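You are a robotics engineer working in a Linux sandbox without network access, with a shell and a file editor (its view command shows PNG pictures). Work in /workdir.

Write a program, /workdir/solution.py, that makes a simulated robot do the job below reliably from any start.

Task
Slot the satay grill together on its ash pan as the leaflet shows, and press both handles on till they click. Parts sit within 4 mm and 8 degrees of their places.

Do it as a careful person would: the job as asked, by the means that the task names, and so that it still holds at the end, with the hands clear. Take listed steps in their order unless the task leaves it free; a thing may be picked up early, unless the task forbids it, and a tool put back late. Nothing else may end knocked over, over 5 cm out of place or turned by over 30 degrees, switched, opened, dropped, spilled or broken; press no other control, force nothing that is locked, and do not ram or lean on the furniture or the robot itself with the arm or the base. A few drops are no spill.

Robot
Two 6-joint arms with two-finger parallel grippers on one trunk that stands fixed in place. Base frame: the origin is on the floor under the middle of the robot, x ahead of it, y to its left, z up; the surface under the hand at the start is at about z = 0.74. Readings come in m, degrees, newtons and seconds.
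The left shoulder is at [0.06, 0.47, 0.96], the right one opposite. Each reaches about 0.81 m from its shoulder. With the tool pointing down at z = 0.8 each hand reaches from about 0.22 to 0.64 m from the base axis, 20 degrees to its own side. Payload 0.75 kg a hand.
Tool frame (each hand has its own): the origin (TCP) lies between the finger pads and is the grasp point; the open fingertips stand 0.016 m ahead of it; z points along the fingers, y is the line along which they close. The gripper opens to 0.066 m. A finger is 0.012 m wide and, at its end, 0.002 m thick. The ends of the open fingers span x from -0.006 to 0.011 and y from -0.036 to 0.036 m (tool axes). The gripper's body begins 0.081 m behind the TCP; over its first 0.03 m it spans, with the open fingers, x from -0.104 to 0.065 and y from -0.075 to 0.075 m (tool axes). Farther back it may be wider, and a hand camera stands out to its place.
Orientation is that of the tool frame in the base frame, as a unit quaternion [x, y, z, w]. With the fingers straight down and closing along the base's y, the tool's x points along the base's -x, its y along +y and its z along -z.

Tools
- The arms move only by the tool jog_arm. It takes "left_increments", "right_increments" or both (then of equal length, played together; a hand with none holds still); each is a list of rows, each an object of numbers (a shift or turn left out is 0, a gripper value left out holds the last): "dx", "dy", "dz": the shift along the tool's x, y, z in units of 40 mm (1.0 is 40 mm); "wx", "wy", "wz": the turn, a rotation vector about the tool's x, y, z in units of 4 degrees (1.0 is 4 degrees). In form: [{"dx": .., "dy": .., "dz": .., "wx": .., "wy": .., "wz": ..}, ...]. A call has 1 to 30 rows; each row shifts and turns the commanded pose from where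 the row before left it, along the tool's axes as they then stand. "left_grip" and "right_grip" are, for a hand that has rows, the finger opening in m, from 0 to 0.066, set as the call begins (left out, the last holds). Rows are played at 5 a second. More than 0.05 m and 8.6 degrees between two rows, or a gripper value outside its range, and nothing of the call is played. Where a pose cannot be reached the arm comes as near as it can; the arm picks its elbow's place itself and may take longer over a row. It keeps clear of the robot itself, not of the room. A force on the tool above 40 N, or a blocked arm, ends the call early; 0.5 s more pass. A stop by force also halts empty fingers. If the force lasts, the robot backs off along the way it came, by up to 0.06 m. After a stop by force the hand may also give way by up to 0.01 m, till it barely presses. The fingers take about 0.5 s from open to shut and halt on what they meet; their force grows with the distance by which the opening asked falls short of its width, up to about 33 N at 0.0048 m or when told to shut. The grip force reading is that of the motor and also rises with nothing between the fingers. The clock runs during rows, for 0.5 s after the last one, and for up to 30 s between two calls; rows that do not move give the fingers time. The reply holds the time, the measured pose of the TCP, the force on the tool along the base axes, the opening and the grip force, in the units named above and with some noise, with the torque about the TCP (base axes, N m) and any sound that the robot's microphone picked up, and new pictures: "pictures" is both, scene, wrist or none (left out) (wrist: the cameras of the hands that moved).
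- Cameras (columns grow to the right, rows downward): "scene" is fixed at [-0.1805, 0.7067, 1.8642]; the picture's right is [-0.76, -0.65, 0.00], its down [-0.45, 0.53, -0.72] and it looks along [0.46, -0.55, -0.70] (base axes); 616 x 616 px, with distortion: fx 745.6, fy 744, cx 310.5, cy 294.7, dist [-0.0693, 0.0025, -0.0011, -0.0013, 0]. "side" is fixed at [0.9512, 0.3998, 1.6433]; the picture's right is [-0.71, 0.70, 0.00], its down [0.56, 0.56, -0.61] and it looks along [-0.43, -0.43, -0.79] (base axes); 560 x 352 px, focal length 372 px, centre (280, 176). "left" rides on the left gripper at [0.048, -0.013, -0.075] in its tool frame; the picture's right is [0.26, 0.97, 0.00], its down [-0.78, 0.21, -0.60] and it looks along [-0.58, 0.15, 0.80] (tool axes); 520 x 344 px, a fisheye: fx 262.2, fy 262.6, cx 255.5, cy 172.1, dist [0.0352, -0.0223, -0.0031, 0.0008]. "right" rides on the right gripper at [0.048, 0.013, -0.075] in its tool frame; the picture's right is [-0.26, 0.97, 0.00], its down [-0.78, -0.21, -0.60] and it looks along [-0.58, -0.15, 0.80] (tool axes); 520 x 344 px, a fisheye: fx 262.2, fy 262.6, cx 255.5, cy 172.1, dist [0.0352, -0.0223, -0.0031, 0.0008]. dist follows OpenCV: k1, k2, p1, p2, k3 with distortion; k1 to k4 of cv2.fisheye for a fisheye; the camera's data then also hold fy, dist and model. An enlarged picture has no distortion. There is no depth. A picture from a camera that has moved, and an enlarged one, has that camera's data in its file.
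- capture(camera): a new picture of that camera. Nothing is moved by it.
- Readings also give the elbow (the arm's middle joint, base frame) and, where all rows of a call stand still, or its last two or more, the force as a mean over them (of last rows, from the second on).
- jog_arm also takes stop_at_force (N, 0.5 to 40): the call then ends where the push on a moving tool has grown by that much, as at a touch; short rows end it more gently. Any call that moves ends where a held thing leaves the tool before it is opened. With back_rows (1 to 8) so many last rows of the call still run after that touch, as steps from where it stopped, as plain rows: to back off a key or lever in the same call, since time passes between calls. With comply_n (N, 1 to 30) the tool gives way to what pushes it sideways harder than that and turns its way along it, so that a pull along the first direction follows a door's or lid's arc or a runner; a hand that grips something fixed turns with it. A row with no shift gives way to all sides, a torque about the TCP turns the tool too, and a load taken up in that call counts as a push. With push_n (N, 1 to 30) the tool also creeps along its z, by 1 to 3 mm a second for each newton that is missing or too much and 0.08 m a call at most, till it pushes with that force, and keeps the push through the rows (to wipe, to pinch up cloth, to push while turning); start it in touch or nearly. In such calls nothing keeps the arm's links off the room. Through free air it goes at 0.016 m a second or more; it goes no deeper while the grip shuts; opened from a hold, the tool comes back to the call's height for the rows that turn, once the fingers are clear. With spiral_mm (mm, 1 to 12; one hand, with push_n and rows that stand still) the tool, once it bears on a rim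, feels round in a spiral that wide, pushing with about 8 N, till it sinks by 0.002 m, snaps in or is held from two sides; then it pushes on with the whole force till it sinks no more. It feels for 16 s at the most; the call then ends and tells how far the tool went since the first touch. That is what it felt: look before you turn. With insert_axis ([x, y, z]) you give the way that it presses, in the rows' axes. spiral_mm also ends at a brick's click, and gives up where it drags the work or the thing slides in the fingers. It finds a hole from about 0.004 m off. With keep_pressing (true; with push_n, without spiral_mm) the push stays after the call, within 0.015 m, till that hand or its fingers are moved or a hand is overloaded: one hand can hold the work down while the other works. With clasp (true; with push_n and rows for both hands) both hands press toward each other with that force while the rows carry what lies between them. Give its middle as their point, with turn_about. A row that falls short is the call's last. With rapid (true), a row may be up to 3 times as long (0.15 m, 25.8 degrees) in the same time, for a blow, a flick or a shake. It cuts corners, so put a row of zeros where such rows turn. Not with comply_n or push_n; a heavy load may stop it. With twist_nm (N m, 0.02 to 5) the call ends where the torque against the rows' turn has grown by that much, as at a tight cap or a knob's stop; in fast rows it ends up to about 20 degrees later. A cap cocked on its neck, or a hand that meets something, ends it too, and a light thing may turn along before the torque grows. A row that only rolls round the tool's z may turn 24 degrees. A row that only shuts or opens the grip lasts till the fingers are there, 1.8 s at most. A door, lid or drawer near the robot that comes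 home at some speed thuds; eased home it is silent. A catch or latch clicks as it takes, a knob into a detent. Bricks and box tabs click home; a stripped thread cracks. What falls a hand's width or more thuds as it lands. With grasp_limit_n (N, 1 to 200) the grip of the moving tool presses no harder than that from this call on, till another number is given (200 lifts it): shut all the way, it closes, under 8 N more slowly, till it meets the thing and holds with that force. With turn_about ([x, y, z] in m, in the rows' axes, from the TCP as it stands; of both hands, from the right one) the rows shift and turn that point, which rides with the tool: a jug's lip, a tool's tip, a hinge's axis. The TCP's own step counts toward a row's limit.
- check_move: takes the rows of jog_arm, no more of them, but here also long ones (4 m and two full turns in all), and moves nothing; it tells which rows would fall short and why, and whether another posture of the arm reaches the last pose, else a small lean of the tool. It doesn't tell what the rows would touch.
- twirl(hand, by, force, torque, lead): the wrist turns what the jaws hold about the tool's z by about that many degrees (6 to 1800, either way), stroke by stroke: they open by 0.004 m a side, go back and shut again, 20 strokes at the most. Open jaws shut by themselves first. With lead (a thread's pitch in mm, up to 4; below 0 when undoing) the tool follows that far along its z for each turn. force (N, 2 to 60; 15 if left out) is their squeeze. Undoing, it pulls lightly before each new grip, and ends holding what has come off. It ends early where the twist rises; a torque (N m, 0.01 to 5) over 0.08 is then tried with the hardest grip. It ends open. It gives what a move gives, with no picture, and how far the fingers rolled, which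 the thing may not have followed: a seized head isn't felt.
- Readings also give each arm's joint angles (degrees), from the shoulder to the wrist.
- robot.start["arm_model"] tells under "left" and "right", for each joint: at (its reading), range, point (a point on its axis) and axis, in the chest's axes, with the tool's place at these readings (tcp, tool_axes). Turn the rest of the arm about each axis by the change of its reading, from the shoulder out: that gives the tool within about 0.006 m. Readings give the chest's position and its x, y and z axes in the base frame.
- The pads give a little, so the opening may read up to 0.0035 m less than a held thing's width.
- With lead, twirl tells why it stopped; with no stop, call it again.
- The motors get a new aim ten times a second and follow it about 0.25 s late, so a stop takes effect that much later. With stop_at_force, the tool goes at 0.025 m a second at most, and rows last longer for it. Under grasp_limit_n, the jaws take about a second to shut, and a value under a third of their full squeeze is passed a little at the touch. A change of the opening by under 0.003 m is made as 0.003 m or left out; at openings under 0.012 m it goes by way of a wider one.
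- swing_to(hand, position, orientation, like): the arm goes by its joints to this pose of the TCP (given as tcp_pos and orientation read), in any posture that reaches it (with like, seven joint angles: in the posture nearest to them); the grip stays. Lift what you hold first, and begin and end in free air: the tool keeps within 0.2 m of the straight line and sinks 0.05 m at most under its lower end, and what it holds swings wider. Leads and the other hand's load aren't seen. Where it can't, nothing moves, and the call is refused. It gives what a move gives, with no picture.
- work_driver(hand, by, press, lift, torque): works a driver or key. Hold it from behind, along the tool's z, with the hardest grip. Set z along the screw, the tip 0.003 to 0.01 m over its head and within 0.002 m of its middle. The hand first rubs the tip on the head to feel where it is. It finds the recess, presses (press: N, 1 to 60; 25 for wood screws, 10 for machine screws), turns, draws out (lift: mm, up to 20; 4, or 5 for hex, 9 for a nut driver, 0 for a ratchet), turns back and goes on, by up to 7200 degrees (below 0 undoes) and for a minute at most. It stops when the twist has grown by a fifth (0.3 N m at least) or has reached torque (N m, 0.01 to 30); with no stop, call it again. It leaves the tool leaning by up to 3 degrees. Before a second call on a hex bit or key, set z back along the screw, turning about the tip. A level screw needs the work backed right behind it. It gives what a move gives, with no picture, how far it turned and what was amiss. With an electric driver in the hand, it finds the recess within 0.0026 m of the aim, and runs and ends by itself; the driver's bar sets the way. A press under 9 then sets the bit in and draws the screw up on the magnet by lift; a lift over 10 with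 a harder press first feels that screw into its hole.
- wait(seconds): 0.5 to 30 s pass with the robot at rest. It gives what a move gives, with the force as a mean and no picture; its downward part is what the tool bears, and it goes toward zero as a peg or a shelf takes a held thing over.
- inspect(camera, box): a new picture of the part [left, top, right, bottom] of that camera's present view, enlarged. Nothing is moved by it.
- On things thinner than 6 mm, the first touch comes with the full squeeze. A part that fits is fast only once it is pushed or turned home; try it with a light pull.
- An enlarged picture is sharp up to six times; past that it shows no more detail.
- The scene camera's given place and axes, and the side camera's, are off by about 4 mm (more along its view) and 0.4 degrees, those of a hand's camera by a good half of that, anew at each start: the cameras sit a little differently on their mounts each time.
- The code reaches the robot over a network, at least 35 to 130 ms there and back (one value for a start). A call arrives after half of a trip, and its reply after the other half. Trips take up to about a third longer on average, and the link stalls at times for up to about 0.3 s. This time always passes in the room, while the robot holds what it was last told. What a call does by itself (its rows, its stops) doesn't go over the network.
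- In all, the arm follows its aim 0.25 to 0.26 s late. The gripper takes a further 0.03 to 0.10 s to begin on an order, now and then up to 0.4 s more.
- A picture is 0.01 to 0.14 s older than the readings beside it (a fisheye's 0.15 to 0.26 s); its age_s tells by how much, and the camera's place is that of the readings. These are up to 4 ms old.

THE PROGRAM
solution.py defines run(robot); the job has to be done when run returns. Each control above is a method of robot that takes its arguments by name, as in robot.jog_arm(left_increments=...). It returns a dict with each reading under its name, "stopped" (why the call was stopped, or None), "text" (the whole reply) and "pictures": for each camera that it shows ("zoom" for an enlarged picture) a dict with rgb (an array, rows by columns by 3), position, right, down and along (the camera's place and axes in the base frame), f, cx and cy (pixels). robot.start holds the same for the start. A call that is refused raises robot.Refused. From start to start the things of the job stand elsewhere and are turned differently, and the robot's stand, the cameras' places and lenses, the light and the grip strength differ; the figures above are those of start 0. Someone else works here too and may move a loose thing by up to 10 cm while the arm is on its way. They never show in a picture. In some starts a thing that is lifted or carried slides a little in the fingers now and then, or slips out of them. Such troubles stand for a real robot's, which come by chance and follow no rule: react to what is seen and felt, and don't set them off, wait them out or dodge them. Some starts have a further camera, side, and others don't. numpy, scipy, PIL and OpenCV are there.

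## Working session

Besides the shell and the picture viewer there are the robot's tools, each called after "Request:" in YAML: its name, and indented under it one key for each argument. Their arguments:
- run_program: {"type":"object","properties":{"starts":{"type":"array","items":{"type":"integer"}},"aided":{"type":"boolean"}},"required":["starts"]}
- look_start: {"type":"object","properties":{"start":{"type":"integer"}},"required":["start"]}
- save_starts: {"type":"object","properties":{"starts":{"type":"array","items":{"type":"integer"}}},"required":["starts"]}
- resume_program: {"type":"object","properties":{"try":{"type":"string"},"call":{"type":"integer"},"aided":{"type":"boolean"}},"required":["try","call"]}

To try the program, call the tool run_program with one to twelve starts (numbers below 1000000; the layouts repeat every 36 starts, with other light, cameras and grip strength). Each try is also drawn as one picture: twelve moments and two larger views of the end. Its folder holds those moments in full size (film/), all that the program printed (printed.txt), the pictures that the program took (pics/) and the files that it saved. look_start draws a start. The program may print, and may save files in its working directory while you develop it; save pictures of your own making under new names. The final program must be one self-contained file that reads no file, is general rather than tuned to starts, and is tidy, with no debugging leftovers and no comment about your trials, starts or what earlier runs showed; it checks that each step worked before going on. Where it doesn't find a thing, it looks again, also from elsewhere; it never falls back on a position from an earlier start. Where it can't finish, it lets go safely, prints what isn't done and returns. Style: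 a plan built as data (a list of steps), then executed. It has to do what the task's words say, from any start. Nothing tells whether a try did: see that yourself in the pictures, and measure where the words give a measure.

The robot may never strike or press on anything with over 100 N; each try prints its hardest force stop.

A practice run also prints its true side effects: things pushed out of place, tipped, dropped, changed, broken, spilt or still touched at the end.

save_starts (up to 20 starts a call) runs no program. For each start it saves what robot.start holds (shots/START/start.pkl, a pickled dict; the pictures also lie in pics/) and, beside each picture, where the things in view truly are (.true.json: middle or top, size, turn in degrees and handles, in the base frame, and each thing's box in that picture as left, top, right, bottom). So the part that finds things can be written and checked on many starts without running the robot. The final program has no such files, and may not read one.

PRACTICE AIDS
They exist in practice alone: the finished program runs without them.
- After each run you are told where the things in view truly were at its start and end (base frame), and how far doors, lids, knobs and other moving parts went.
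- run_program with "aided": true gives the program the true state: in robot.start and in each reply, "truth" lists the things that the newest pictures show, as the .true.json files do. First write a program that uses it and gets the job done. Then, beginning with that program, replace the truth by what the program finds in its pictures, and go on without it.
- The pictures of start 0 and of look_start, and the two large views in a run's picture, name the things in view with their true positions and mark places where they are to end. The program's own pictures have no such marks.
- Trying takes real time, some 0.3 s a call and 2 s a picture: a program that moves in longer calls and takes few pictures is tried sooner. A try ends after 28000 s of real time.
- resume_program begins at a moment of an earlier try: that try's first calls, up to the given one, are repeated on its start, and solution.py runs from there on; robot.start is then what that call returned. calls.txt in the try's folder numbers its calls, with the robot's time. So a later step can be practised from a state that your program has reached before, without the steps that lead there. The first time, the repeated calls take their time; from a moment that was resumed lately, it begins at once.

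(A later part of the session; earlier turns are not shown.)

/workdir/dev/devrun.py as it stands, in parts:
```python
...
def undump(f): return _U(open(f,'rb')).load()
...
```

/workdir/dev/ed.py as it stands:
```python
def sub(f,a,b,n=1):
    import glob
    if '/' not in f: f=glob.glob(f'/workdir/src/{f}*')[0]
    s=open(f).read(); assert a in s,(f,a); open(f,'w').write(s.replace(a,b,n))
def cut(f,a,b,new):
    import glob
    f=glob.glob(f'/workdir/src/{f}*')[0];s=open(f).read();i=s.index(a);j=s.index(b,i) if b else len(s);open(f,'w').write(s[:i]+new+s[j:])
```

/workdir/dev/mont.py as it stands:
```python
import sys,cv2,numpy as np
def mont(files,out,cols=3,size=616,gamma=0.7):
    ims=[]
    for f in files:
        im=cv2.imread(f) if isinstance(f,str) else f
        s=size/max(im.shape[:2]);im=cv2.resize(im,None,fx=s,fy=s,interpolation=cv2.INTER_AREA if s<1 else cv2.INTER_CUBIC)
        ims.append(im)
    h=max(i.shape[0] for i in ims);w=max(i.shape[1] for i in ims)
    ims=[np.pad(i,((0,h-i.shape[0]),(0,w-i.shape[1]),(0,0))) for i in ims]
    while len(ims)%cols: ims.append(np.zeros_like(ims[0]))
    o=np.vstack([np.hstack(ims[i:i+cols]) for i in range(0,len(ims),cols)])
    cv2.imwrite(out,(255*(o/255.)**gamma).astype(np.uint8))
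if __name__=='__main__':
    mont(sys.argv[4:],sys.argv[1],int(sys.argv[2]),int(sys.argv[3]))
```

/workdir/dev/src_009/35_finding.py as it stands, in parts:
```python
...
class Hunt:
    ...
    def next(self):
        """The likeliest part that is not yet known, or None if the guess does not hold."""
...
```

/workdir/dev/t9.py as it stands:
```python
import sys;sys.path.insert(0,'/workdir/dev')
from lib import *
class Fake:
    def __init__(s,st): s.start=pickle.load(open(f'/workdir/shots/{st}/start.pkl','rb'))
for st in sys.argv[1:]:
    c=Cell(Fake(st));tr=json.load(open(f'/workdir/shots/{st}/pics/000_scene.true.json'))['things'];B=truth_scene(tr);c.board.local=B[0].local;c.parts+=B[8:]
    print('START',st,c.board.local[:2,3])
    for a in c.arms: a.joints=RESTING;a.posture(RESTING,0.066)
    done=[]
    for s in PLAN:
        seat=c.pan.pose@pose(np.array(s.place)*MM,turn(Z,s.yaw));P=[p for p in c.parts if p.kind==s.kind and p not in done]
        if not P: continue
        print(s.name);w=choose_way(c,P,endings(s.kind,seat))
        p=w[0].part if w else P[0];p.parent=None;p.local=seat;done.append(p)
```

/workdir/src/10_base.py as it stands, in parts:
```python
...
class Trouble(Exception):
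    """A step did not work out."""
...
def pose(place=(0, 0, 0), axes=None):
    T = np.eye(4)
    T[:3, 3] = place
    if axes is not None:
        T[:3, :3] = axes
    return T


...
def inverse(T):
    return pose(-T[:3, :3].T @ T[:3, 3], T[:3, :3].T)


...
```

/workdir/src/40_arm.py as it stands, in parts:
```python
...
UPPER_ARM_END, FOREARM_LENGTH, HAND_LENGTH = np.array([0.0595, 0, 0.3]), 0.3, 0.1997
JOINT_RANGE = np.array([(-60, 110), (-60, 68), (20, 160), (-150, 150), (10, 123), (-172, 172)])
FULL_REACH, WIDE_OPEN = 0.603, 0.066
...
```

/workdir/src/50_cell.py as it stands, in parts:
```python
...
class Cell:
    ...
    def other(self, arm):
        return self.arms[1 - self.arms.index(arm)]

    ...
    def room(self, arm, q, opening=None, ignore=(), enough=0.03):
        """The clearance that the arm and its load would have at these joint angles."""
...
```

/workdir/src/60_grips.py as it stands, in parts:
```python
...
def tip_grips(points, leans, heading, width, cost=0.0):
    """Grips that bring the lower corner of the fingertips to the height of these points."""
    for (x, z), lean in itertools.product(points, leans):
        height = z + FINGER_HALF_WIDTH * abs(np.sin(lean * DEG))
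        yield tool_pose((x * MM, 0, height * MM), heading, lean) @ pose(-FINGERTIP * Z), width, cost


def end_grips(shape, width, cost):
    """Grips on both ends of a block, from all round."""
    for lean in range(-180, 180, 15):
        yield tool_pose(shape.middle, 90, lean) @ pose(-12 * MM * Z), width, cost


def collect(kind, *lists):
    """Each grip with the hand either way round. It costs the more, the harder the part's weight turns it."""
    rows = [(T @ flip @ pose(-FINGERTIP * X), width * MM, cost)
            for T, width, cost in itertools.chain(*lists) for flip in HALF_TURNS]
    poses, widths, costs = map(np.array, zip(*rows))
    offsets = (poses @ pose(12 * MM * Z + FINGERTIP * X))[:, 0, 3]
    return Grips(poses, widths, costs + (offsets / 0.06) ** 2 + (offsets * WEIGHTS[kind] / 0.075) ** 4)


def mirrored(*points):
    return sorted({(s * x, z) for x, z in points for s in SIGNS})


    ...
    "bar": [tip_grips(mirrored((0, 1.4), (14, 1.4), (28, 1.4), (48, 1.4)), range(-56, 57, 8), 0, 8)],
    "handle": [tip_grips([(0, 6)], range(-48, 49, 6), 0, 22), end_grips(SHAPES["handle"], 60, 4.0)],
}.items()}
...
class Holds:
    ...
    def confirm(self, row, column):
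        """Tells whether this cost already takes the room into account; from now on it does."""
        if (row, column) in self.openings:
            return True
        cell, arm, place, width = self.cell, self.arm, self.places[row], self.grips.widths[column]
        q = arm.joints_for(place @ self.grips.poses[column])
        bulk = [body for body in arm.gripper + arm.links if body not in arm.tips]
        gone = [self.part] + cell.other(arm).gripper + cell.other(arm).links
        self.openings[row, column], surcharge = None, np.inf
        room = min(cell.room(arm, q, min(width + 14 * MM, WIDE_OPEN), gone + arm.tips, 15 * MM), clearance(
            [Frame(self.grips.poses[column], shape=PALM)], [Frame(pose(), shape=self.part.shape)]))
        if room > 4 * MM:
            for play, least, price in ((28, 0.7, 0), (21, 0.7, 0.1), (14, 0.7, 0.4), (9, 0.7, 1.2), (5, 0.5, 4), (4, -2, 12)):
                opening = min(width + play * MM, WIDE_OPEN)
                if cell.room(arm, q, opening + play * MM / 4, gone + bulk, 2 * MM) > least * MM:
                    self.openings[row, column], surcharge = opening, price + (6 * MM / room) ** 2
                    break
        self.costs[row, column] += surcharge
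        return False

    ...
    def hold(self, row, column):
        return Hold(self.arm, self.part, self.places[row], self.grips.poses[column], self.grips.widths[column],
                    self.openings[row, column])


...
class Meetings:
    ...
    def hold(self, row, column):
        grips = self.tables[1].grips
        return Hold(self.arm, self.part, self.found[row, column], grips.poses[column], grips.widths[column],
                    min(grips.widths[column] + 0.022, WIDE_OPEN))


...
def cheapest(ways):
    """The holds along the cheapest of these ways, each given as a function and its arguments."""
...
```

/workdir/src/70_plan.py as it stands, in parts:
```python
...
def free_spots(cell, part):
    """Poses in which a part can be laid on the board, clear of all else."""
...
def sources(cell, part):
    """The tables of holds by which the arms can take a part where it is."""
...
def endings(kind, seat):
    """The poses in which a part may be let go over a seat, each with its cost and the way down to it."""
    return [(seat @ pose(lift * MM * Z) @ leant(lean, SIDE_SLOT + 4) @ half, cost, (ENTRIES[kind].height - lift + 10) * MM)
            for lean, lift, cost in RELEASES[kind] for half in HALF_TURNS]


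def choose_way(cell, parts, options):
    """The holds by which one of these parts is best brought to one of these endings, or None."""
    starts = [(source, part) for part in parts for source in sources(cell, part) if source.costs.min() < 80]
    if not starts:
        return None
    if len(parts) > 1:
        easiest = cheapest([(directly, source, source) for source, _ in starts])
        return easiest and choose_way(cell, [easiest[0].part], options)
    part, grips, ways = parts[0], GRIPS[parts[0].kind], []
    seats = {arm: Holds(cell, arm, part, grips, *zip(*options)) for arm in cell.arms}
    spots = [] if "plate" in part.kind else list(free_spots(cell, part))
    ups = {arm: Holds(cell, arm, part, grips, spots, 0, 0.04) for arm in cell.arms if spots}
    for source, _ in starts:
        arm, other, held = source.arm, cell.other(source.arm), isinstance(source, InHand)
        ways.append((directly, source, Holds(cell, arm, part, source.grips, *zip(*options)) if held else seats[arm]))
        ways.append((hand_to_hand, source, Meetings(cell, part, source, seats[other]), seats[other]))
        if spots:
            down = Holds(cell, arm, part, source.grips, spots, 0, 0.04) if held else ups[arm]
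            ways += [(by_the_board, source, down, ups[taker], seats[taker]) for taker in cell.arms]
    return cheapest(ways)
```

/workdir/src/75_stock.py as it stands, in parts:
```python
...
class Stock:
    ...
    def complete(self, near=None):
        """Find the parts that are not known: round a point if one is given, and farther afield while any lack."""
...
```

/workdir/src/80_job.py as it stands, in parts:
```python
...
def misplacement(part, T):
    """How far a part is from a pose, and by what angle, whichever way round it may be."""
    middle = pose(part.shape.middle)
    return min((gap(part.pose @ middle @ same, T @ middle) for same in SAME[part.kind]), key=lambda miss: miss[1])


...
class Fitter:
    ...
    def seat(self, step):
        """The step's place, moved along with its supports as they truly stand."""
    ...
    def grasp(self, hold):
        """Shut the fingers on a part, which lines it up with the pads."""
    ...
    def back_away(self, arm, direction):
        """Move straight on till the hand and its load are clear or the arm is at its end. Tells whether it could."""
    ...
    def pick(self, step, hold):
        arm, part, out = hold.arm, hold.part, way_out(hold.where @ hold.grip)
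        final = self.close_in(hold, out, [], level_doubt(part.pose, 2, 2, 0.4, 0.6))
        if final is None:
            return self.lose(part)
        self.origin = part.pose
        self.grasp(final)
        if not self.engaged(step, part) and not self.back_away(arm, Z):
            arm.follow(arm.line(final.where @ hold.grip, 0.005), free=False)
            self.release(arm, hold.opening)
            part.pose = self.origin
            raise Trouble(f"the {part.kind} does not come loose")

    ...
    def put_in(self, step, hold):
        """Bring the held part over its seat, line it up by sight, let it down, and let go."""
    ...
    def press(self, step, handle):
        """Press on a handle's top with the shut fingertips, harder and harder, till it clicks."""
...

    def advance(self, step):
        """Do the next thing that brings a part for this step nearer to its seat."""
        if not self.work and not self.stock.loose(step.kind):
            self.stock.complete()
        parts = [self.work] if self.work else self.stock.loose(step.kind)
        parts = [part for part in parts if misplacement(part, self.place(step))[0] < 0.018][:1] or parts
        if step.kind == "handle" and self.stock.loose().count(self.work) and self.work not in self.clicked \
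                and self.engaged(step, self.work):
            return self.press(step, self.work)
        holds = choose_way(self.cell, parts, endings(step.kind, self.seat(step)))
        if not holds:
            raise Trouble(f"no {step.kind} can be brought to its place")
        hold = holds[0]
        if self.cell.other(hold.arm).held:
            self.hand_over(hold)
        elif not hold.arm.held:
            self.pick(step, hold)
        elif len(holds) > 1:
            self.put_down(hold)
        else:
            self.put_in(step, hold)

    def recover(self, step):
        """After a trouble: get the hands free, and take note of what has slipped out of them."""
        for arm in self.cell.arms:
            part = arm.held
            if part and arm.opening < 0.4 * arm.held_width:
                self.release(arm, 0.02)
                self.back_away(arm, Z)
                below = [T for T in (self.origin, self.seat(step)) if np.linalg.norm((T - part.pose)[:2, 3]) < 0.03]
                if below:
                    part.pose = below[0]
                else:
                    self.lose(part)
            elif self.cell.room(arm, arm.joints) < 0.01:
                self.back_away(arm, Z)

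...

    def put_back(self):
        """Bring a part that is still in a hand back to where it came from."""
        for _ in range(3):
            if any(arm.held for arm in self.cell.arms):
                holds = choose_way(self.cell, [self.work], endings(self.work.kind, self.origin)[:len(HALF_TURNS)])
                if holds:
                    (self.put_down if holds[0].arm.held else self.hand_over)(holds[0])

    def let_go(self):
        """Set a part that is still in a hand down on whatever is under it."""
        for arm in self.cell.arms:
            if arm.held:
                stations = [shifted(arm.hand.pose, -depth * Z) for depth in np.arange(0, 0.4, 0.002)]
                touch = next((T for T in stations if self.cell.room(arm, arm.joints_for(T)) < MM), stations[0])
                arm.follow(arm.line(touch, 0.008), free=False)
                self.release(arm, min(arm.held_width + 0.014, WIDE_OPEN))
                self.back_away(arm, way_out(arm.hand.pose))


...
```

```bash
cd /workdir; cat > /tmp/p5.py <<'E'
import sys;sys.path.insert(0,'/workdir/dev')
from ed import sub,cut
sub('40','(-60, 68)','(-60, 70)')
sub('60','if room > 4 * MM:','if room > 1.5 * MM:')
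sub('60','(6 * MM / room) ** 2','(8 * MM / room) ** 2')
cut('60','def end_grips','def collect','''def rolled_grips(shape, roll):
    """Grips from above on a block that lies rolled over."""
    _, width, height = np.abs(roll[:3, :3] @ (shape.high - shape.low))
    lying = pose(height / 2 * Z) @ roll @ pose(-shape.middle)
    for T, *rest in tip_grips(mirrored((0, 4), (21, 4)), range(-48, 49, 12), 0, width / MM):
        yield inverse(lying) @ T, *rest


''')
sub('60','''[tip_grips([(0, 6)], range(-48, 49, 6), 0, 22), end_grips(SHAPES["handle"], 60, 4.0)],''',
'''[tip_grips([(0, 6)], range(-48, 49, 6), 0, 22), tip_grips(mirrored((13, 6)), range(-48, 49, 12), 0, 22, 3)]
    + [rolled_grips(SHAPES["handle"], roll) for roll in ROLLS[1:]],''')
sub('80','''        self.origin = part.pose
        self.grasp(final)
        if not self.engaged(step, part) and not self.back_away(arm, Z):
''','''        engaged = self.engaged(step, part)
        if not engaged:
            self.origin = part.pose
        self.grasp(final)
        if not engaged and not self.back_away(arm, Z):
''')
cut('80','    def advance','    def recover','''    def resting_places(self, part):
        """Endings at which a part can be left for a while."""
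        places = [self.origin @ half for half in HALF_TURNS] if "plate" in part.kind else free_spots(self.cell, part)
        return [(T, 0, 0.04) for T in places]

    def pass_on(self, hold):
        """Hand the held part over, or lay it down, as this hold asks."""
        arm = hold.arm if hold.arm.held else self.cell.other(hold.arm)
        if self.cell.room(arm, arm.joints) < 0.01:
            self.back_away(arm, Z)
        (self.put_down if arm is hold.arm else self.hand_over)(hold)

    def advance(self, step):
        """Do the next thing that brings a part for this step nearer to its seat."""
        cell, place = self.cell, self.place(step)
        if not self.work and not self.stock.loose(step.kind):
            self.stock.complete()
        loose = self.stock.loose(step.kind)
        part = self.work or next((p for p in loose if misplacement(p, place)[0] < 0.018), None) or easiest(cell, loose)
        if not part:
            raise Trouble(f"no {step.kind} is within reach")
        engaged = self.engaged(step, part)
        if engaged and step.kind == "handle" and part in loose and part not in self.clicked:
            return self.press(step, part)
        holds = choose_way(cell, part, [ending for ending in endings(step.kind, self.seat(step))
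                                        if not engaged or gap(ending[0], part.pose)[1] < 90])
        if holds and len(holds) == 1:
            return self.put_in(step, holds[0])
        if not holds and not ("plate" in step.kind and part in loose):
            holds = choose_way(cell, part, self.resting_places(part))
        if not holds:
            raise Trouble(f"the {step.kind} cannot be brought to its place")
        return self.pick(step, holds[0]) if part in loose else self.pass_on(holds[0])

''')
cut('80','    def put_back','    def let_go','''    def put_back(self):
        """Bring a part that is still in a hand to where it can be left."""
        for _ in range(2):
            holds = any(arm.held for arm in self.cell.arms) and choose_way(self.cell, self.work, self.resting_places(self.work))
            if holds:
                self.pass_on(holds[0])

''')
cut('70','def choose_way','    seats = {','''def easiest(cell, parts):
    """The one of these parts that is easiest to pick up, or None."""
    holds = cheapest([(directly, source, source) for part in parts for source in sources(cell, part)])
    return holds and holds[0].part


def choose_way(cell, part, options):
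    """The holds by which a part is best brought to one of these endings, or None."""
    starts, grips, ways = [source for source in sources(cell, part) if source.costs.min() < 80], GRIPS[part.kind], []
    if not starts or not options:
        return None
''')
sub('70','for source, _ in starts:','for source in starts:')
sub('/workdir/dev/t9.py','choose_way(c,P,endings(s.kind,seat))','choose_way(c,easiest(c,P) or P[0],endings(s.kind,seat))')
E
python3 /tmp/p5.py; cat > /tmp/d3.py <<'E'
import sys;sys.path.insert(0,'/workdir/dev')
from lib import *
for st in ('016_start5/state_748','016_start13/state_585'):
    f=undump(f'runs/{st}.pkl');c=f.cell;s=STEPS['left handle'];p=f.stock.loose('handle')[0]
    choose_way(c,p,endings(s.kind,f.seat(s)))
    choose_way(c,p,f.resting_places(p))
f=undump('runs/016_start3/state_229.pkl');c=f.cell;s=STEPS['far side plate'];choose_way(c,f.work,endings(s.kind,f.seat(s)))
E
python3 /tmp/d3.py
```

```text
[0 1s] way hand_to_hand 5.0 r#0 c0.4 lean12 at(-24,12) w24/52 s507 n3 | l#189 c1.3 lean55 at(12,21) w22/44 s553 n2 | l#1 c0.8 lean48 at(12,21) w22/50 s501 n30
[0 3s] way hand_to_hand 5.1 r#0 c0.4 lean12 at(-24,12) w24/52 s507 n5 | l#189 c0.4 lean32 at(16,23) w22/44 s533 n2 | l#145 c1.8 lean12 at(16,23) w22/50 s533 n706
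[0 4s] way hand_to_hand 5.1 r#0 c0.5 lean12 at(24,12) w24/45 s368 n7 | l#221 c1.3 lean55 at(-12,21) w22/44 s497 n2 | l#0 c0.8 lean48 at(-12,21) w22/50 s499 n37
[0 6s] way hand_to_hand 5.2 r#0 c0.5 lean12 at(24,12) w24/45 s368 n6 | l#221 c0.4 lean32 at(-16,23) w22/44 s554 n2 | l#139 c1.8 lean12 at(-16,23) w22/50 s542 n813
[0 6s] way directly 27.9 r#8 c27.9 lean51 at(-28,56) w3/31 s593 n1
```

Request:
run_program:
  starts: [3,4,6,13,17,8,1,2]

```text
start 3: the program ran to its end; ended at 944 s after 635 calls; force stops 2, the hardest at 40 N; side effects: none; picture: runs/017_start3/film.png
truly, at the start (base frame, m): end plate middle [0.49, 0.18, 0.802], turned -90.0 degrees; end plate middle [0.49, 0.32, 0.802], turned -90.0 degrees; dividing plate middle [0.49, 0.25, 0.781], turned -90.0 degrees; side plate middle [0.672, 0.265, 0.784], turned -90.0 degrees; side plate middle [0.612, 0.265, 0.784], turned -90.0 degrees; charcoal grate middle [0.614, -0.24, 0.773], turned -114.0 degrees; charcoal grate middle [0.686, -0.397, 0.773], turned -73.0 degrees; grill bar middle [0.456, -0.19, 0.754], turned 36.0 degrees; grill bar middle [0.719, -0.201, 0.754], turned -3.0 degrees; grill bar middle [0.476, -0.28, 0.754], turned -88.0 degrees; grill bar middle [0.447, -0.305, 0.754], turned 89.0 degrees; grill bar middle [0.494, -0.345, 0.754], turned -90.0 degrees; wooden handle middle [0.56, -0.423, 0.762], turned 110.0 degrees; wooden handle middle [0.458, -0.469, 0.759], turned -30.0 degrees; grill kitting board middle [0.56, -0.025, 0.753], turned -90.0 degrees; ash pan middle [0.575, -0.025, 0.76], turned -90.0 degrees
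truly, at the end (base frame, m): end plate middle [0.571, -0.123, 0.808], turned 91.0 degrees; end plate middle [0.569, 0.077, 0.808], turned 91.0 degrees; dividing plate middle [0.57, -0.023, 0.787], turned 91.0 degrees; side plate middle [0.523, -0.024, 0.806], turned -89.0 degrees; side plate middle [0.617, -0.023, 0.806], turned -89.0 degrees; charcoal grate middle [0.57, -0.073, 0.779], turned -89.0 degrees; charcoal grate middle [0.569, 0.027, 0.779], turned -89.0 degrees; grill bar middle [0.57, 0.013, 0.839], turned -89.0 degrees; grill bar middle [0.716, -0.198, 0.754], turned -3.0 degrees; grill bar middle [0.571, 0.048, 0.839], turned -89.0 degrees; grill bar middle [0.57, -0.06, 0.839], turned -89.0 degrees; grill bar middle [0.57, -0.023, 0.839], turned -89.0 degrees; wooden handle middle [0.559, -0.421, 0.762], turned 111.0 degrees; wooden handle middle [0.457, -0.469, 0.759], turned -30.0 degrees

start 4: the program ran to its end; ended at 520 s after 361 calls; force stops 42, the hardest at 40 N; side effects: none; picture: runs/017_start4/film.png
truly, at the start (base frame, m): end plate middle [0.49, 0.18, 0.802], turned -90.0 degrees; end plate middle [0.49, 0.32, 0.802], turned -90.0 degrees; dividing plate middle [0.49, 0.25, 0.781], turned -90.0 degrees; side plate middle [0.672, 0.265, 0.784], turned -90.0 degrees; side plate middle [0.612, 0.265, 0.784], turned -90.0 degrees; charcoal grate middle [0.679, -0.257, 0.773], turned -172.0 degrees; charcoal grate middle [0.648, -0.37, 0.773], turned -90.0 degrees; grill bar middle [0.627, -0.466, 0.751], turned -72.0 degrees; grill bar middle [0.436, -0.184, 0.754], turned 26.0 degrees; grill bar middle [0.494, -0.269, 0.754], turned -90.0 degrees; grill bar middle [0.494, -0.307, 0.754],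 turned -90.0 degrees; grill bar middle [0.458, -0.347, 0.754], turned 104.0 degrees; wooden handle middle [0.517, -0.437, 0.762], turned -26.0 degrees; wooden handle middle [0.443, -0.468, 0.759], turned 179.0 degrees; grill kitting board middle [0.56, -0.025, 0.753], turned -90.0 degrees; ash pan middle [0.575, -0.025, 0.76], turned -90.0 degrees
truly, at the end (base frame, m): end plate middle [0.575, 0.075, 0.808], turned -90.0 degrees; end plate middle [0.574, -0.126, 0.808], turned -90.0 degrees; dividing plate middle [0.574, -0.025, 0.787], turned 90.0 degrees; side plate middle [0.674, 0.266, 0.784], turned -90.0 degrees; side plate middle [0.622, -0.025, 0.806], turned -90.0 degrees; charcoal grate middle [0.679, -0.257, 0.773], turned -172.0 degrees; charcoal grate middle [0.648, -0.37, 0.773], turned -90.0 degrees; grill bar middle [0.627, -0.467, 0.75], turned -73.0 degrees; grill bar middle [0.436, -0.184, 0.754], turned 26.0 degrees; grill bar middle [0.494, -0.269, 0.754], turned -90.0 degrees; grill bar middle [0.494, -0.307, 0.754], turned -90.0 degrees; grill bar middle [0.458, -0.347, 0.754], turned 104.0 degrees; wooden handle middle [0.517, -0.437, 0.762], turned -26.0 degrees; wooden handle middle [0.443, -0.469, 0.759], turned 179.0 degrees

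start 6: the program ran to its end; ended at 571 s after 390 calls; force stops 52, the hardest at 40 N; side effects: none; picture: runs/017_start6/film.png
truly, at the start (base frame, m): end plate middle [0.49, 0.18, 0.802], turned -90.0 degrees; end plate middle [0.49, 0.32, 0.802], turned -90.0 degrees; dividing plate middle [0.49, 0.25, 0.781], turned -90.0 degrees; side plate middle [0.672, 0.265, 0.784], turned -90.0 degrees; side plate middle [0.612, 0.265, 0.784], turned -90.0 degrees; charcoal grate middle [0.648, -0.24, 0.773], turned -90.0 degrees; charcoal grate middle [0.721, -0.434, 0.769], turned -119.0 degrees; grill bar middle [0.528, -0.258, 0.754], turned -95.0 degrees; grill bar middle [0.494, -0.231, 0.754], turned -90.0 degrees; grill bar middle [0.381, -0.257, 0.744], turned -8.0 degrees; grill bar middle [0.494, -0.307, 0.754], turned -90.0 degrees; grill bar middle [0.494, -0.345, 0.754], turned -90.0 degrees; wooden handle middle [0.524, -0.468, 0.759], turned -147.0 degrees; wooden handle middle [0.603, -0.368, 0.762], turned 164.0 degrees; ash pan middle [0.575, -0.025, 0.76], turned -90.0 degrees; grill kitting board middle [0.56, -0.025, 0.753], turned -90.0 degrees
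truly, at the end (base frame, m): end plate middle [0.576, 0.08, 0.808], turned -90.0 degrees; end plate middle [0.575, -0.121, 0.808], turned -90.0 degrees; dividing plate middle [0.575, -0.026, 0.787], turned 90.0 degrees; side plate middle [0.672, 0.265, 0.784], turned -90.0 degrees; side plate middle [0.596, -0.016, 0.851], turned -92.0 degrees; charcoal grate middle [0.648, -0.24, 0.773], turned -90.0 degrees; charcoal grate middle [0.721, -0.434, 0.769], turned -119.0 degrees; grill bar middle [0.528, -0.258, 0.754], turned -95.0 degrees; grill bar middle [0.494, -0.231, 0.754], turned -90.0 degrees; grill bar middle [0.381, -0.257, 0.744], turned -8.0 degrees; grill bar middle [0.494, -0.307, 0.754], turned -90.0 degrees; grill bar middle [0.494, -0.345, 0.754], turned -90.0 degrees; wooden handle middle [0.524, -0.469, 0.759], turned -147.0 degrees; wooden handle middle [0.603, -0.368, 0.762], turned 164.0 degrees

start 13: the program ran to its end; ended at 960 s after 652 calls; force stops 0; side effects: none; picture: runs/017_start13/film.png
truly, at the start (base frame, m): end plate middle [0.44, 0.18, 0.802], turned -90.0 degrees; end plate middle [0.44, 0.32, 0.802], turned -90.0 degrees; dividing plate middle [0.44, 0.25, 0.781], turned -90.0 degrees; side plate middle [0.622, 0.265, 0.784], turned -90.0 degrees; side plate middle [0.562, 0.265, 0.784], turned -90.0 degrees; charcoal grate middle [0.626, -0.262, 0.773], turned 18.0 degrees; charcoal grate middle [0.608, -0.422, 0.773], turned -78.0 degrees; grill bar middle [0.335, -0.447, 0.75], turned -18.0 degrees; grill bar middle [0.41, -0.357, 0.754], turned -92.0 degrees; grill bar middle [0.444, -0.269, 0.754], turned -90.0 degrees; grill bar middle [0.328, -0.256, 0.744], turned -174.0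 degrees; grill bar middle [0.36, -0.146, 0.754], turned 74.0 degrees; wooden handle middle [0.485, -0.48, 0.751], turned -154.0 degrees; wooden handle middle [0.414, -0.41, 0.762], turned 0.0 degrees; grill kitting board middle [0.51, -0.025, 0.753], turned -90.0 degrees; ash pan middle [0.525, -0.025, 0.76], turned -90.0 degrees
truly, at the end (base frame, m): end plate middle [0.524, 0.075, 0.808], turned 90.0 degrees; end plate middle [0.525, -0.125, 0.808], turned -90.0 degrees; dividing plate middle [0.525, -0.025, 0.787], turned -90.0 degrees; side plate middle [0.478, -0.025, 0.806], turned -90.0 degrees; side plate middle [0.572, -0.025, 0.806], turned -90.0 degrees; charcoal grate middle [0.526, 0.026, 0.779], turned 90.0 degrees; charcoal grate middle [0.524, -0.075, 0.779], turned 90.0 degrees; grill bar middle [0.527, 0.046, 0.839], turned -90.0 degrees; grill bar middle [0.526, -0.061, 0.839], turned 90.0 degrees; grill bar middle [0.526, -0.025, 0.839], turned 90.0 degrees; grill bar middle [0.525, -0.097, 0.839], turned -90.0 degrees; grill bar middle [0.526, 0.011, 0.839], turned 90.0 degrees; wooden handle middle [0.524, 0.074, 0.856], turned -90.0 degrees; wooden handle middle [0.525, -0.124, 0.856], turned -90.0 degrees

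start 17: the program ran to its end; ended at 1068 s after 656 calls; force stops 0; side effects: none; picture: runs/017_start17/film.png
truly, at the start (base frame, m): end plate middle [0.44, 0.18, 0.802], turned -90.0 degrees; end plate middle [0.44, 0.32, 0.802], turned -90.0 degrees; dividing plate middle [0.44, 0.25, 0.781], turned -90.0 degrees; side plate middle [0.622, 0.265, 0.784], turned -90.0 degrees; side plate middle [0.562, 0.265, 0.784], turned -90.0 degrees; charcoal grate middle [0.598, -0.24, 0.773], turned -90.0 degrees; charcoal grate middle [0.598, -0.37, 0.773], turned -90.0 degrees; grill bar middle [0.444, -0.193, 0.754], turned -90.0 degrees; grill bar middle [0.341, -0.256, 0.751], turned -23.0 degrees; grill bar middle [0.444, -0.269, 0.754], turned -90.0 degrees; grill bar middle [0.576, -0.458, 0.753], turned 72.0 degrees; grill bar middle [0.444, -0.345, 0.754], turned -90.0 degrees; wooden handle middle [0.366, -0.467, 0.759], turned -52.0 degrees; wooden handle middle [0.316, -0.375, 0.751], turned -178.0 degrees; grill kitting board middle [0.51, -0.025, 0.753], turned -90.0 degrees; ash pan middle [0.525, -0.025, 0.76], turned -90.0 degrees
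truly, at the end (base frame, m): end plate middle [0.525, 0.076, 0.808], turned 90.0 degrees; end plate middle [0.526, -0.125, 0.808], turned -90.0 degrees; dividing plate middle [0.526, -0.024, 0.787], turned 90.0 degrees; side plate middle [0.478, -0.025, 0.806], turned -90.0 degrees; side plate middle [0.573, -0.025, 0.806], turned -90.0 degrees; charcoal grate middle [0.527, 0.027, 0.779], turned -90.0 degrees; charcoal grate middle [0.528, -0.073, 0.779], turned -90.0 degrees; grill bar middle [0.526, 0.047, 0.839], turned 90.0 degrees; grill bar middle [0.526, -0.061, 0.839], turned 90.0 degrees; grill bar middle [0.525, -0.024, 0.839], turned 90.0 degrees; grill bar middle [0.574, -0.476, 0.744], turned 82.0 degrees; grill bar middle [0.527, 0.012, 0.839], turned 90.0 degrees; wooden handle middle [0.367, -0.468, 0.759], turned -53.0 degrees; wooden handle middle [0.316, -0.375, 0.751], turned -178.0 degrees; green work t-shirt middle [0.693, 0.543, 0.784], its own corners (two of the hem, then the upper outer ends) [[0.787, 0.551, 0.743], [0.683, 0.525, 0.742], [0.774, 0.671, 0.752], [0.762, 0.483, 0.741]], the middle of its top edge [0.583, 0.575, 0.745], 12% lying open

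start 8: the program ran to its end; ended at 922 s after 650 calls; force stops 0; side effects: none; picture: runs/017_start8/film.png
truly, at the start (base frame, m): end plate middle [0.39, 0.13, 0.802], turned -90.0 degrees; end plate middle [0.39, 0.27, 0.802], turned -90.0 degrees; dividing plate middle [0.39, 0.2, 0.781], turned -90.0 degrees; side plate middle [0.572, 0.215, 0.784], turned -90.0 degrees; side plate middle [0.512, 0.215, 0.784], turned -90.0 degrees; charcoal grate middle [0.548, -0.29, 0.773], turned -90.0 degrees; charcoal grate middle [0.548, -0.42, 0.773], turned -90.0 degrees; grill bar middle [0.394, -0.243, 0.754], turned -90.0 degrees; grill bar middle [0.394, -0.281, 0.754], turned -90.0 degrees; grill bar middle [0.612, -0.396, 0.754], turned -2.0 degrees; grill bar middle [0.464, -0.373, 0.754], turned 9.0 degrees; grill bar middle [0.296, -0.433, 0.753], turned -27.0 degrees; wooden handle middle [0.461, -0.484, 0.762], turned 132.0 degrees; wooden handle middle [0.405, -0.342, 0.762], turned -108.0 degrees; ash pan middle [0.475, -0.075, 0.76], turned -90.0 degrees; grill kitting board middle [0.46, -0.075, 0.753], turned -90.0 degrees
truly, at the end (base frame, m): end plate middle [0.475, 0.025, 0.808], turned 90.0 degrees; end plate middle [0.476, -0.175, 0.808], turned 90.0 degrees; dividing plate middle [0.475, -0.075, 0.787], turned 90.0 degrees; side plate middle [0.428, -0.075, 0.806], turned -90.0 degrees; side plate middle [0.522, -0.075, 0.806], turned -90.0 degrees; charcoal grate middle [0.475, -0.125, 0.779], turned -90.0 degrees; charcoal grate middle [0.475, -0.025, 0.779], turned -90.0 degrees; grill bar middle [0.476, -0.002, 0.839], turned -90.0 degrees; grill bar middle [0.475, -0.038, 0.839], turned 90.0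 degrees; grill bar middle [0.476, -0.147, 0.839], turned -90.0 degrees; grill bar middle [0.476, -0.075, 0.839], turned 90.0 degrees; grill bar middle [0.474, -0.111, 0.839], turned 90.0 degrees; wooden handle middle [0.475, 0.025, 0.856], turned 90.0 degrees; wooden handle middle [0.476, -0.175, 0.856], turned 90.0 degrees; green work t-shirt middle [0.643, 0.492, 0.784], its own corners (two of the hem, then the upper outer ends) [[0.737, 0.5, 0.743], [0.633, 0.474, 0.742], [0.724, 0.621, 0.752], [0.712, 0.433, 0.741]], the middle of its top edge [0.533, 0.524, 0.745], 12% lying open

start 1: the program ran to its end; ended at 1057 s after 716 calls; force stops 0; side effects: none; picture: runs/017_start1/film.png
truly, at the start (base frame, m): end plate middle [0.44, 0.18, 0.802], turned -90.0 degrees; end plate middle [0.44, 0.32, 0.802], turned -90.0 degrees; dividing plate middle [0.44, 0.25, 0.781], turned -90.0 degrees; side plate middle [0.622, 0.265, 0.784], turned -90.0 degrees; side plate middle [0.562, 0.265, 0.784], turned -90.0 degrees; charcoal grate middle [0.584, -0.23, 0.773], turned -70.0 degrees; charcoal grate middle [0.548, -0.408, 0.773], turned -2.0 degrees; grill bar middle [0.444, -0.193, 0.754], turned -90.0 degrees; grill bar middle [0.333, -0.402, 0.744], turned -179.0 degrees; grill bar middle [0.444, -0.269, 0.754], turned -90.0 degrees; grill bar middle [0.444, -0.307, 0.754], turned -90.0 degrees; grill bar middle [0.623, -0.392, 0.754], turned 6.0 degrees; wooden handle middle [0.334, -0.294, 0.759], turned 71.0 degrees; wooden handle middle [0.408, -0.433, 0.762], turned 175.0 degrees; grill kitting board middle [0.51, -0.025, 0.753], turned -90.0 degrees; ash pan middle [0.525, -0.025, 0.76], turned -90.0 degrees
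truly, at the end (base frame, m): end plate middle [0.525, 0.075, 0.808], turned 90.0 degrees; end plate middle [0.525, -0.125, 0.808], turned -90.0 degrees; dividing plate middle [0.525, -0.025, 0.787], turned -90.0 degrees; side plate middle [0.478, -0.025, 0.806], turned -90.0 degrees; side plate middle [0.572, -0.025, 0.806], turned -90.0 degrees; charcoal grate middle [0.527, 0.026, 0.779], turned 90.0 degrees; charcoal grate middle [0.524, -0.075, 0.779], turned 90.0 degrees; grill bar middle [0.526, 0.047, 0.839], turned 90.0 degrees; grill bar middle [0.525, -0.097, 0.839], turned -90.0 degrees; grill bar middle [0.525, -0.025, 0.839], turned 90.0 degrees; grill bar middle [0.525, 0.011, 0.839], turned -90.0 degrees; grill bar middle [0.527, -0.061, 0.839], turned -90.0 degrees; wooden handle middle [0.525, 0.075, 0.856], turned -90.0 degrees; wooden handle middle [0.525, -0.125, 0.856], turned 90.0 degrees

start 2: the program ran to its end; ended at 1129 s after 709 calls; force stops 0; side effects: none; picture: runs/017_start2/film.png
truly, at the start (base frame, m): end plate middle [0.44, 0.18, 0.802], turned -90.0 degrees; end plate middle [0.44, 0.32, 0.802], turned -90.0 degrees; dividing plate middle [0.44, 0.25, 0.781], turned -90.0 degrees; side plate middle [0.622, 0.265, 0.784], turned -90.0 degrees; side plate middle [0.562, 0.265, 0.784], turned -90.0 degrees; charcoal grate middle [0.609, -0.252, 0.773], turned -136.0 degrees; charcoal grate middle [0.642, -0.39, 0.769], turned -95.0 degrees; grill bar middle [0.451, -0.218, 0.754], turned 80.0 degrees; grill bar middle [0.465, -0.465, 0.744], turned -89.0 degrees; grill bar middle [0.337, -0.216, 0.744], turned -177.0 degrees; grill bar middle [0.444, -0.307, 0.754], turned -90.0 degrees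; grill bar middle [0.48, -0.349, 0.754], turned -82.0 degrees; wooden handle middle [0.34, -0.362, 0.76], turned -135.0 degrees; wooden handle middle [0.532, -0.417, 0.762], turned 92.0 degrees; grill kitting board middle [0.51, -0.025, 0.753], turned -90.0 degrees; ash pan middle [0.525, -0.025, 0.76], turned -90.0 degrees
truly, at the end (base frame, m): end plate middle [0.525, -0.125, 0.808], turned 90.0 degrees; end plate middle [0.525, 0.075, 0.808], turned 90.0 degrees; dividing plate middle [0.525, -0.025, 0.787], turned 90.0 degrees; side plate middle [0.478, -0.025, 0.806], turned -90.0 degrees; side plate middle [0.572, -0.026, 0.806], turned -90.0 degrees; charcoal grate middle [0.525, -0.074, 0.779], turned -90.0 degrees; charcoal grate middle [0.526, 0.026, 0.779], turned 90.0 degrees; grill bar middle [0.524, 0.047, 0.839], turned -90.0 degrees; grill bar middle [0.524, -0.097, 0.839], turned -90.0 degrees; grill bar middle [0.525, -0.062, 0.839], turned 157.0 degrees; grill bar middle [0.524, -0.026, 0.839], turned 90.0 degrees; grill bar middle [0.526, 0.011, 0.839], turned -90.0 degrees; wooden handle middle [0.525, 0.075, 0.856], turned 90.0 degrees; wooden handle middle [0.525, -0.125, 0.856], turned -90.0 degrees
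```

```bash
cd /workdir; cat > dev/q.sh <<'E'
#!/bin/bash
# troubles of runs: dev/q.sh 017
for d in /workdir/runs/$1*; do echo "== $(basename $d)"; grep -a 'TROUBLE\|REPLY\|LOST\|Error\|Trouble\|BOARD\|Not in\|grill is\|forget' $d/printed.txt | grep -av "REPLY \['heard: snap'\]" | sed 's/ [0-9]*s\]/]/; s/; the commanded.*//; s/(the readings.*//' | uniq -c | tr -s ' ' | cut -c1-${2:-130}; done
E
chmod +x dev/q.sh; dev/q.sh 017
```

```text
== 017_start1
 1 [281] TROUBLE the side plate has slid in the fingers
 1 The grill is together and both handles have clicked.
== 017_start13
 1 The grill is together and both handles have clicked.
== 017_start17
 1 [206] TROUBLE the dividing plate has slid in the fingers
 1 [509] TROUBLE the bar has moved
 1 [595] TROUBLE the bar has moved
 1 [606] TROUBLE the right hand does not get hold of the bar
 1 [618] TROUBLE the right hand does not get hold of the bar
 1 [630] TROUBLE the right hand does not get hold of the bar
 1 [642] TROUBLE the right hand does not get hold of the bar
 1 [654] TROUBLE the right hand does not get hold of the bar
 1 Trouble: the right hand does not get hold of the bar
 1 Not in place: outer right bar, right handle, left handle
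== 017_start2
 1 [431] REPLY ['heard: thud', 'stopped in row 11 (right hand): the held thing left the tool
 1 [431] TROUBLE the bar slipped out of the right hand
 1 [433] LOST bar
 1 The grill is together and both handles have clicked.
== 017_start3
 1 [248] REPLY ['stopped in row 8 (left hand): the force on the tool passed its limit at 40 N 
 1 [250] TROUBLE the side plate does not come loose
 1 [262] TROUBLE the side plate does not come loose
 1 [274] REPLY ['stopped in row 8 (left hand): the force on the tool passed its limit at 40 N 
 1 [276] TROUBLE the side plate does not come loose
 1 [281] BOARD MOVED [44.994455452694396, 250.96362530756065] [-5.5 1.5 -0. -0.01 0. 0.69]
 1 [281] TROUBLE the side plate has moved
 6 [633] TROUBLE no bar is within reach
 1 Trouble: no bar is within reach
 1 Not in place: outer right bar, right handle, left handle
== 017_start4
 1 [246] REPLY ['stopped in row 6 (right hand): the force on the tool passed its limit at 40 N 
 1 [247] REPLY ['stopped in row 4 (right hand): the force on the tool passed its limit at 40 N 
 1 [248] REPLY ['stopped in row 4 (right hand): the force on the tool passed its limit at 40 N 
 1 [249] REPLY ['stopped in row 7 (right hand): the force on the tool passed its limit at 40 N 
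 1 [250] REPLY ['stopped in row 3 (right hand): the force on the tool passed its limit at 40 N 
 1 [251] REPLY ['stopped in row 6 (right hand): the force on the tool passed its limit at 40 N 
 1 [252] REPLY ['stopped in row 6 (right hand): the force on the tool passed its limit at 40 N 
 1 [258] REPLY ['stopped in row 3 (right hand): the force on the tool passed its limit at 40 N 
 1 [259] REPLY ['stopped in row 5 (right hand): the force on the tool passed its limit at 40 N 
 1 [260] REPLY ['stopped in row 4 (right hand): the force on the tool passed its limit at 40 N 
 1 [261] REPLY ['stopped in row 7 (right hand): the force on the tool passed its limit at 40 N 
 1 [262] REPLY ['stopped in row 3 (right hand): the force on the tool passed its limit at 40 N 
 1 [263] REPLY ['stopped in row 6 (right hand): the force on the tool passed its limit at 40 N 
 1 [270] REPLY ['stopped in row 3 (right hand): the force on the tool passed its limit at 40 N 
 1 [271] REPLY ['stopped in row 5 (right hand): the force on the tool passed its limit at 40 N 
 1 [272] REPLY ['stopped in row 5 (right hand): the force on the tool passed its limit at 40 N 
 1 [273] REPLY ['stopped in row 5 (right hand): the force on the tool passed its limit at 40 N 
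 1 [274] REPLY ['stopped in row 10 (right hand): the force on the tool passed its limit at 40 N 
 1 [275] REPLY ['stopped in row 3 (right hand): the force on the tool passed its limit at 40 N 
 1 [282] REPLY ['stopped in row 3 (right hand): the force on the tool passed its limit at 40 N 
 1 [283] REPLY ['stopped in row 4 (right hand): the force on the tool passed its limit at 40 N 
 1 [284] REPLY ['stopped in row 4 (right hand): the force on the tool passed its limit at 40 N 
 1 [285] REPLY ['stopped in row 4 (right hand): the force on the tool passed its limit at 40 N 
 1 [286] REPLY ['stopped in row 6 (right hand): the force on the tool passed its limit at 40 N 
 1 [287] REPLY ['stopped in row 4 (right hand): the force on the tool passed its limit at 40 N 
 1 [294] REPLY ['stopped in row 4 (right hand): the force on the tool passed its limit at 40 N 
 1 [295] REPLY ['stopped in row 4 (right hand): the force on the tool passed its limit at 40 N 
 1 [296] REPLY ['stopped in row 6 (right hand): the force on the tool passed its limit at 40 N 
 1 [297] REPLY ['stopped in row 4 (right hand): the force on the tool passed its limit at 40 N 
 1 [298] REPLY ['stopped in row 3 (right hand): the force on the tool passed its limit at 40 N 
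 1 [299] REPLY ['stopped in row 3 (right hand): the force on the tool passed its limit at 40 N 
 1 [300] TROUBLE the far side plate does not go in
 1 [302] REPLY ['stopped in row 3 (right hand): the force on the tool passed its limit at 40 N 
 1 [302] TROUBLE the right arm is held up
 1 [317] REPLY ['stopped in row 7 (right hand): the force on the tool passed its limit at 40 N 
 1 [319] REPLY ['stopped in row 15 (right hand): the force on the tool passed its limit at 40 N 
 1 [324] REPLY ['stopped in row 3 (right hand): the force on the tool passed its limit at 40 N 
 1 [325] REPLY ['stopped in row 1 (right hand): the force on the tool passed its limit at 40 N 
 1 [352] REPLY ['stopped in row 5 (left hand): the force on the tool passed its limit at 40 N 
 1 [352] TROUBLE the left arm is held up
 1 [353] REPLY ['stopped in row 4 (left hand): the force on the tool passed its limit at 40 N 
 1 [353] TROUBLE the left arm is held up
 1 [354] REPLY ['stopped in row 3 (left hand): the force on the tool passed its limit at 40 N 
 1 [354] TROUBLE the left arm is held up
 1 [355] REPLY ['stopped in row 3 (left hand): the force on the tool passed its limit at 40 N 
 1 [355] TROUBLE the left arm is held up
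 1 [356] REPLY ['stopped in row 4 (left hand): the force on the tool passed its limit at 40 N 
 1 [356] TROUBLE the left arm is held up
 1 [357] REPLY ['stopped in row 5 (left hand): the force on the tool passed its limit at 40 N 
 1 [357] TROUBLE the left arm is held up
 1 Trouble: the left arm is held up
 1 Not in place: near side plate, right grate, left grate, middle bar, inner left bar, outer left bar, inner right bar, outer righ
== 017_start6
 1 [256] REPLY ['stopped in row 3 (right hand): the force on the tool passed its limit at 40 N 
 1 [257] REPLY ['stopped in row 4 (right hand): the force on the tool passed its limit at 40 N 
 1 [263] REPLY ['stopped in row 3 (right hand): the force on the tool passed its limit at 40 N 
 1 [264] REPLY ['stopped in row 4 (right hand): the force on the tool passed its limit at 40 N 
 1 [270] REPLY ['stopped in row 3 (right hand): the force on the tool passed its limit at 40 N 
 1 [271] REPLY ['stopped in row 3 (right hand): the force on the tool passed its limit at 40 N 
 1 [277] REPLY ['stopped in row 3 (right hand): the force on the tool passed its limit at 40 N 
 1 [278] REPLY ['stopped in row 4 (right hand): the force on the tool passed its limit at 40 N 
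 1 [278] TROUBLE the far side plate does not go in
 1 [279] REPLY ['stopped in row 4 (right hand): the force on the tool passed its limit at 40 N 
 1 [288] REPLY ['stopped in row 5 (right hand): the force on the tool passed its limit at 40 N 
 1 [289] REPLY ['stopped in row 16 (right hand): the force on the tool passed its limit at 40 N 
 1 [299] REPLY ['stopped in row 5 (right hand): the force on the tool passed its limit at 40 N 
 1 [303] REPLY ['stopped in row 5 (right hand): the force on the tool passed its limit at 40 N 
 1 [304] REPLY ['stopped in row 16 (right hand): the force on the tool passed its limit at 40 N 
 1 [305] REPLY ['stopped in row 5 (right hand): the force on the tool passed its limit at 40 N 
 1 [311] REPLY ['stopped in row 4 (right hand): the force on the tool passed its limit at 40 N 
 1 [312] REPLY ['stopped in row 5 (right hand): the force on the tool passed its limit at 40 N 
 1 [313] REPLY ['stopped in row 4 (right hand): the force on the tool passed its limit at 40 N 
 1 [315] REPLY ['stopped in row 3 (right hand): the force on the tool passed its limit at 40 N 
 1 [316] REPLY ['stopped in row 5 (right hand): the force on the tool passed its limit at 40 N 
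 1 [317] REPLY ['stopped in row 6 (right hand): the force on the tool passed its limit at 40 N 
 1 [323] REPLY ['stopped in row 4 (right hand): the force on the tool passed its limit at 40 N 
 1 [324] REPLY ['stopped in row 5 (right hand): the force on the tool passed its limit at 40 N 
 1 [326] REPLY ['stopped in row 3 (right hand): the force on the tool passed its limit at 40 N 
 1 [327] REPLY ['stopped in row 4 (right hand): the force on the tool passed its limit at 40 N 
 1 [330] REPLY ['stopped in row 7 (right hand): the force on the tool passed its limit at 40 N 
 1 [331] REPLY ['stopped in row 4 (right hand): the force on the tool passed its limit at 40 N 
 1 [332] REPLY ['stopped in row 4 (right hand): the force on the tool passed its limit at 40 N 
 1 [339] REPLY ['stopped in row 4 (right hand): the force on the tool passed its limit at 40 N 
 1 [341] REPLY ['stopped in row 3 (right hand): the force on the tool passed its limit at 40 N 
 1 [342] REPLY ['stopped in row 5 (right hand): the force on the tool passed its limit at 40 N 
 1 [344] REPLY ['stopped in row 4 (right hand): the force on the tool passed its limit at 40 N 
 1 [346] REPLY ['stopped in row 4 (right hand): the force on the tool passed its limit at 40 N 
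 1 [347] REPLY ['stopped in row 5 (right hand): the force on the tool passed its limit at 40 N 
 1 [348] TROUBLE the far side plate does not go in
 1 [349] REPLY ['stopped in row 4 (right hand): the force on the tool passed its limit at 40 N 
 1 [358] REPLY ['stopped in row 3 (right hand): the force on the tool passed its limit at 40 N 
 1 [359] REPLY ['stopped in row 4 (right hand): the force on the tool passed its limit at 40 N 
 1 [360] REPLY ['stopped in row 4 (right hand): the force on the tool passed its limit at 40 N 
 1 [361] REPLY ['stopped in row 4 (right hand): the force on the tool passed its limit at 40 N 
 1 [362] REPLY ['stopped in row 4 (right hand): the force on the tool passed its limit at 40 N 
 1 [364] REPLY ['stopped in row 18 (right hand): the force on the tool passed its limit at 40 N 
 1 [365] REPLY ['stopped in row 5 (right hand): the force on the tool passed its limit at 40 N 
 1 [374] TROUBLE the side plate has slid in the fingers
 1 [375] REPLY ['stopped in row 3 (right hand): the force on the tool passed its limit at 40 N 
 1 [376] REPLY ['stopped in row 7 (right hand): the arm was blocked
 1 [378] REPLY ['stopped in row 3 (right hand): the force on the tool passed its limit at 40 N 
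 1 [378] TROUBLE the right arm is held up
 1 [379] REPLY ['stopped in row 3 (right hand): the force on the tool passed its limit at 40 N 
 1 [380] REPLY ['stopped in row 4 (right hand): the force on the tool passed its limit at 40 N 
 1 [381] REPLY ['stopped in row 4 (right hand): the force on the tool passed its limit at 40 N 
 1 [381] TROUBLE the right arm is held up
 1 [382] REPLY ['stopped in row 4 (right hand): the force on the tool passed its limit at 40 N 
 1 [383] REPLY ['stopped in row 5 (right hand): the force on the tool passed its limit at 40 N 
 1 [384] REPLY ['stopped in row 3 (right hand): the force on the tool passed its limit at 40 N 
 1 [384] TROUBLE the right arm is held up
 1 Trouble: the right arm is held up
 1 [385] REPLY ['stopped in row 5 (right hand): the force on the tool passed its limit at 40 N 
 1 [386] REPLY ['stopped in row 3 (right hand): the force on the tool passed its limit at 40 N 
 1 Trouble: the right arm is held up
 1 Not in place: far side plate, near side plate, right grate, left grate, middle bar, inner left bar, outer left bar, inner right
== 017_start8
 1 [211] REPLY ['stopped in row 7 (left hand): the held thing left the tool
 1 [211] TROUBLE the side plate slipped out of the left hand
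 1 The grill is together and both handles have clicked.
```

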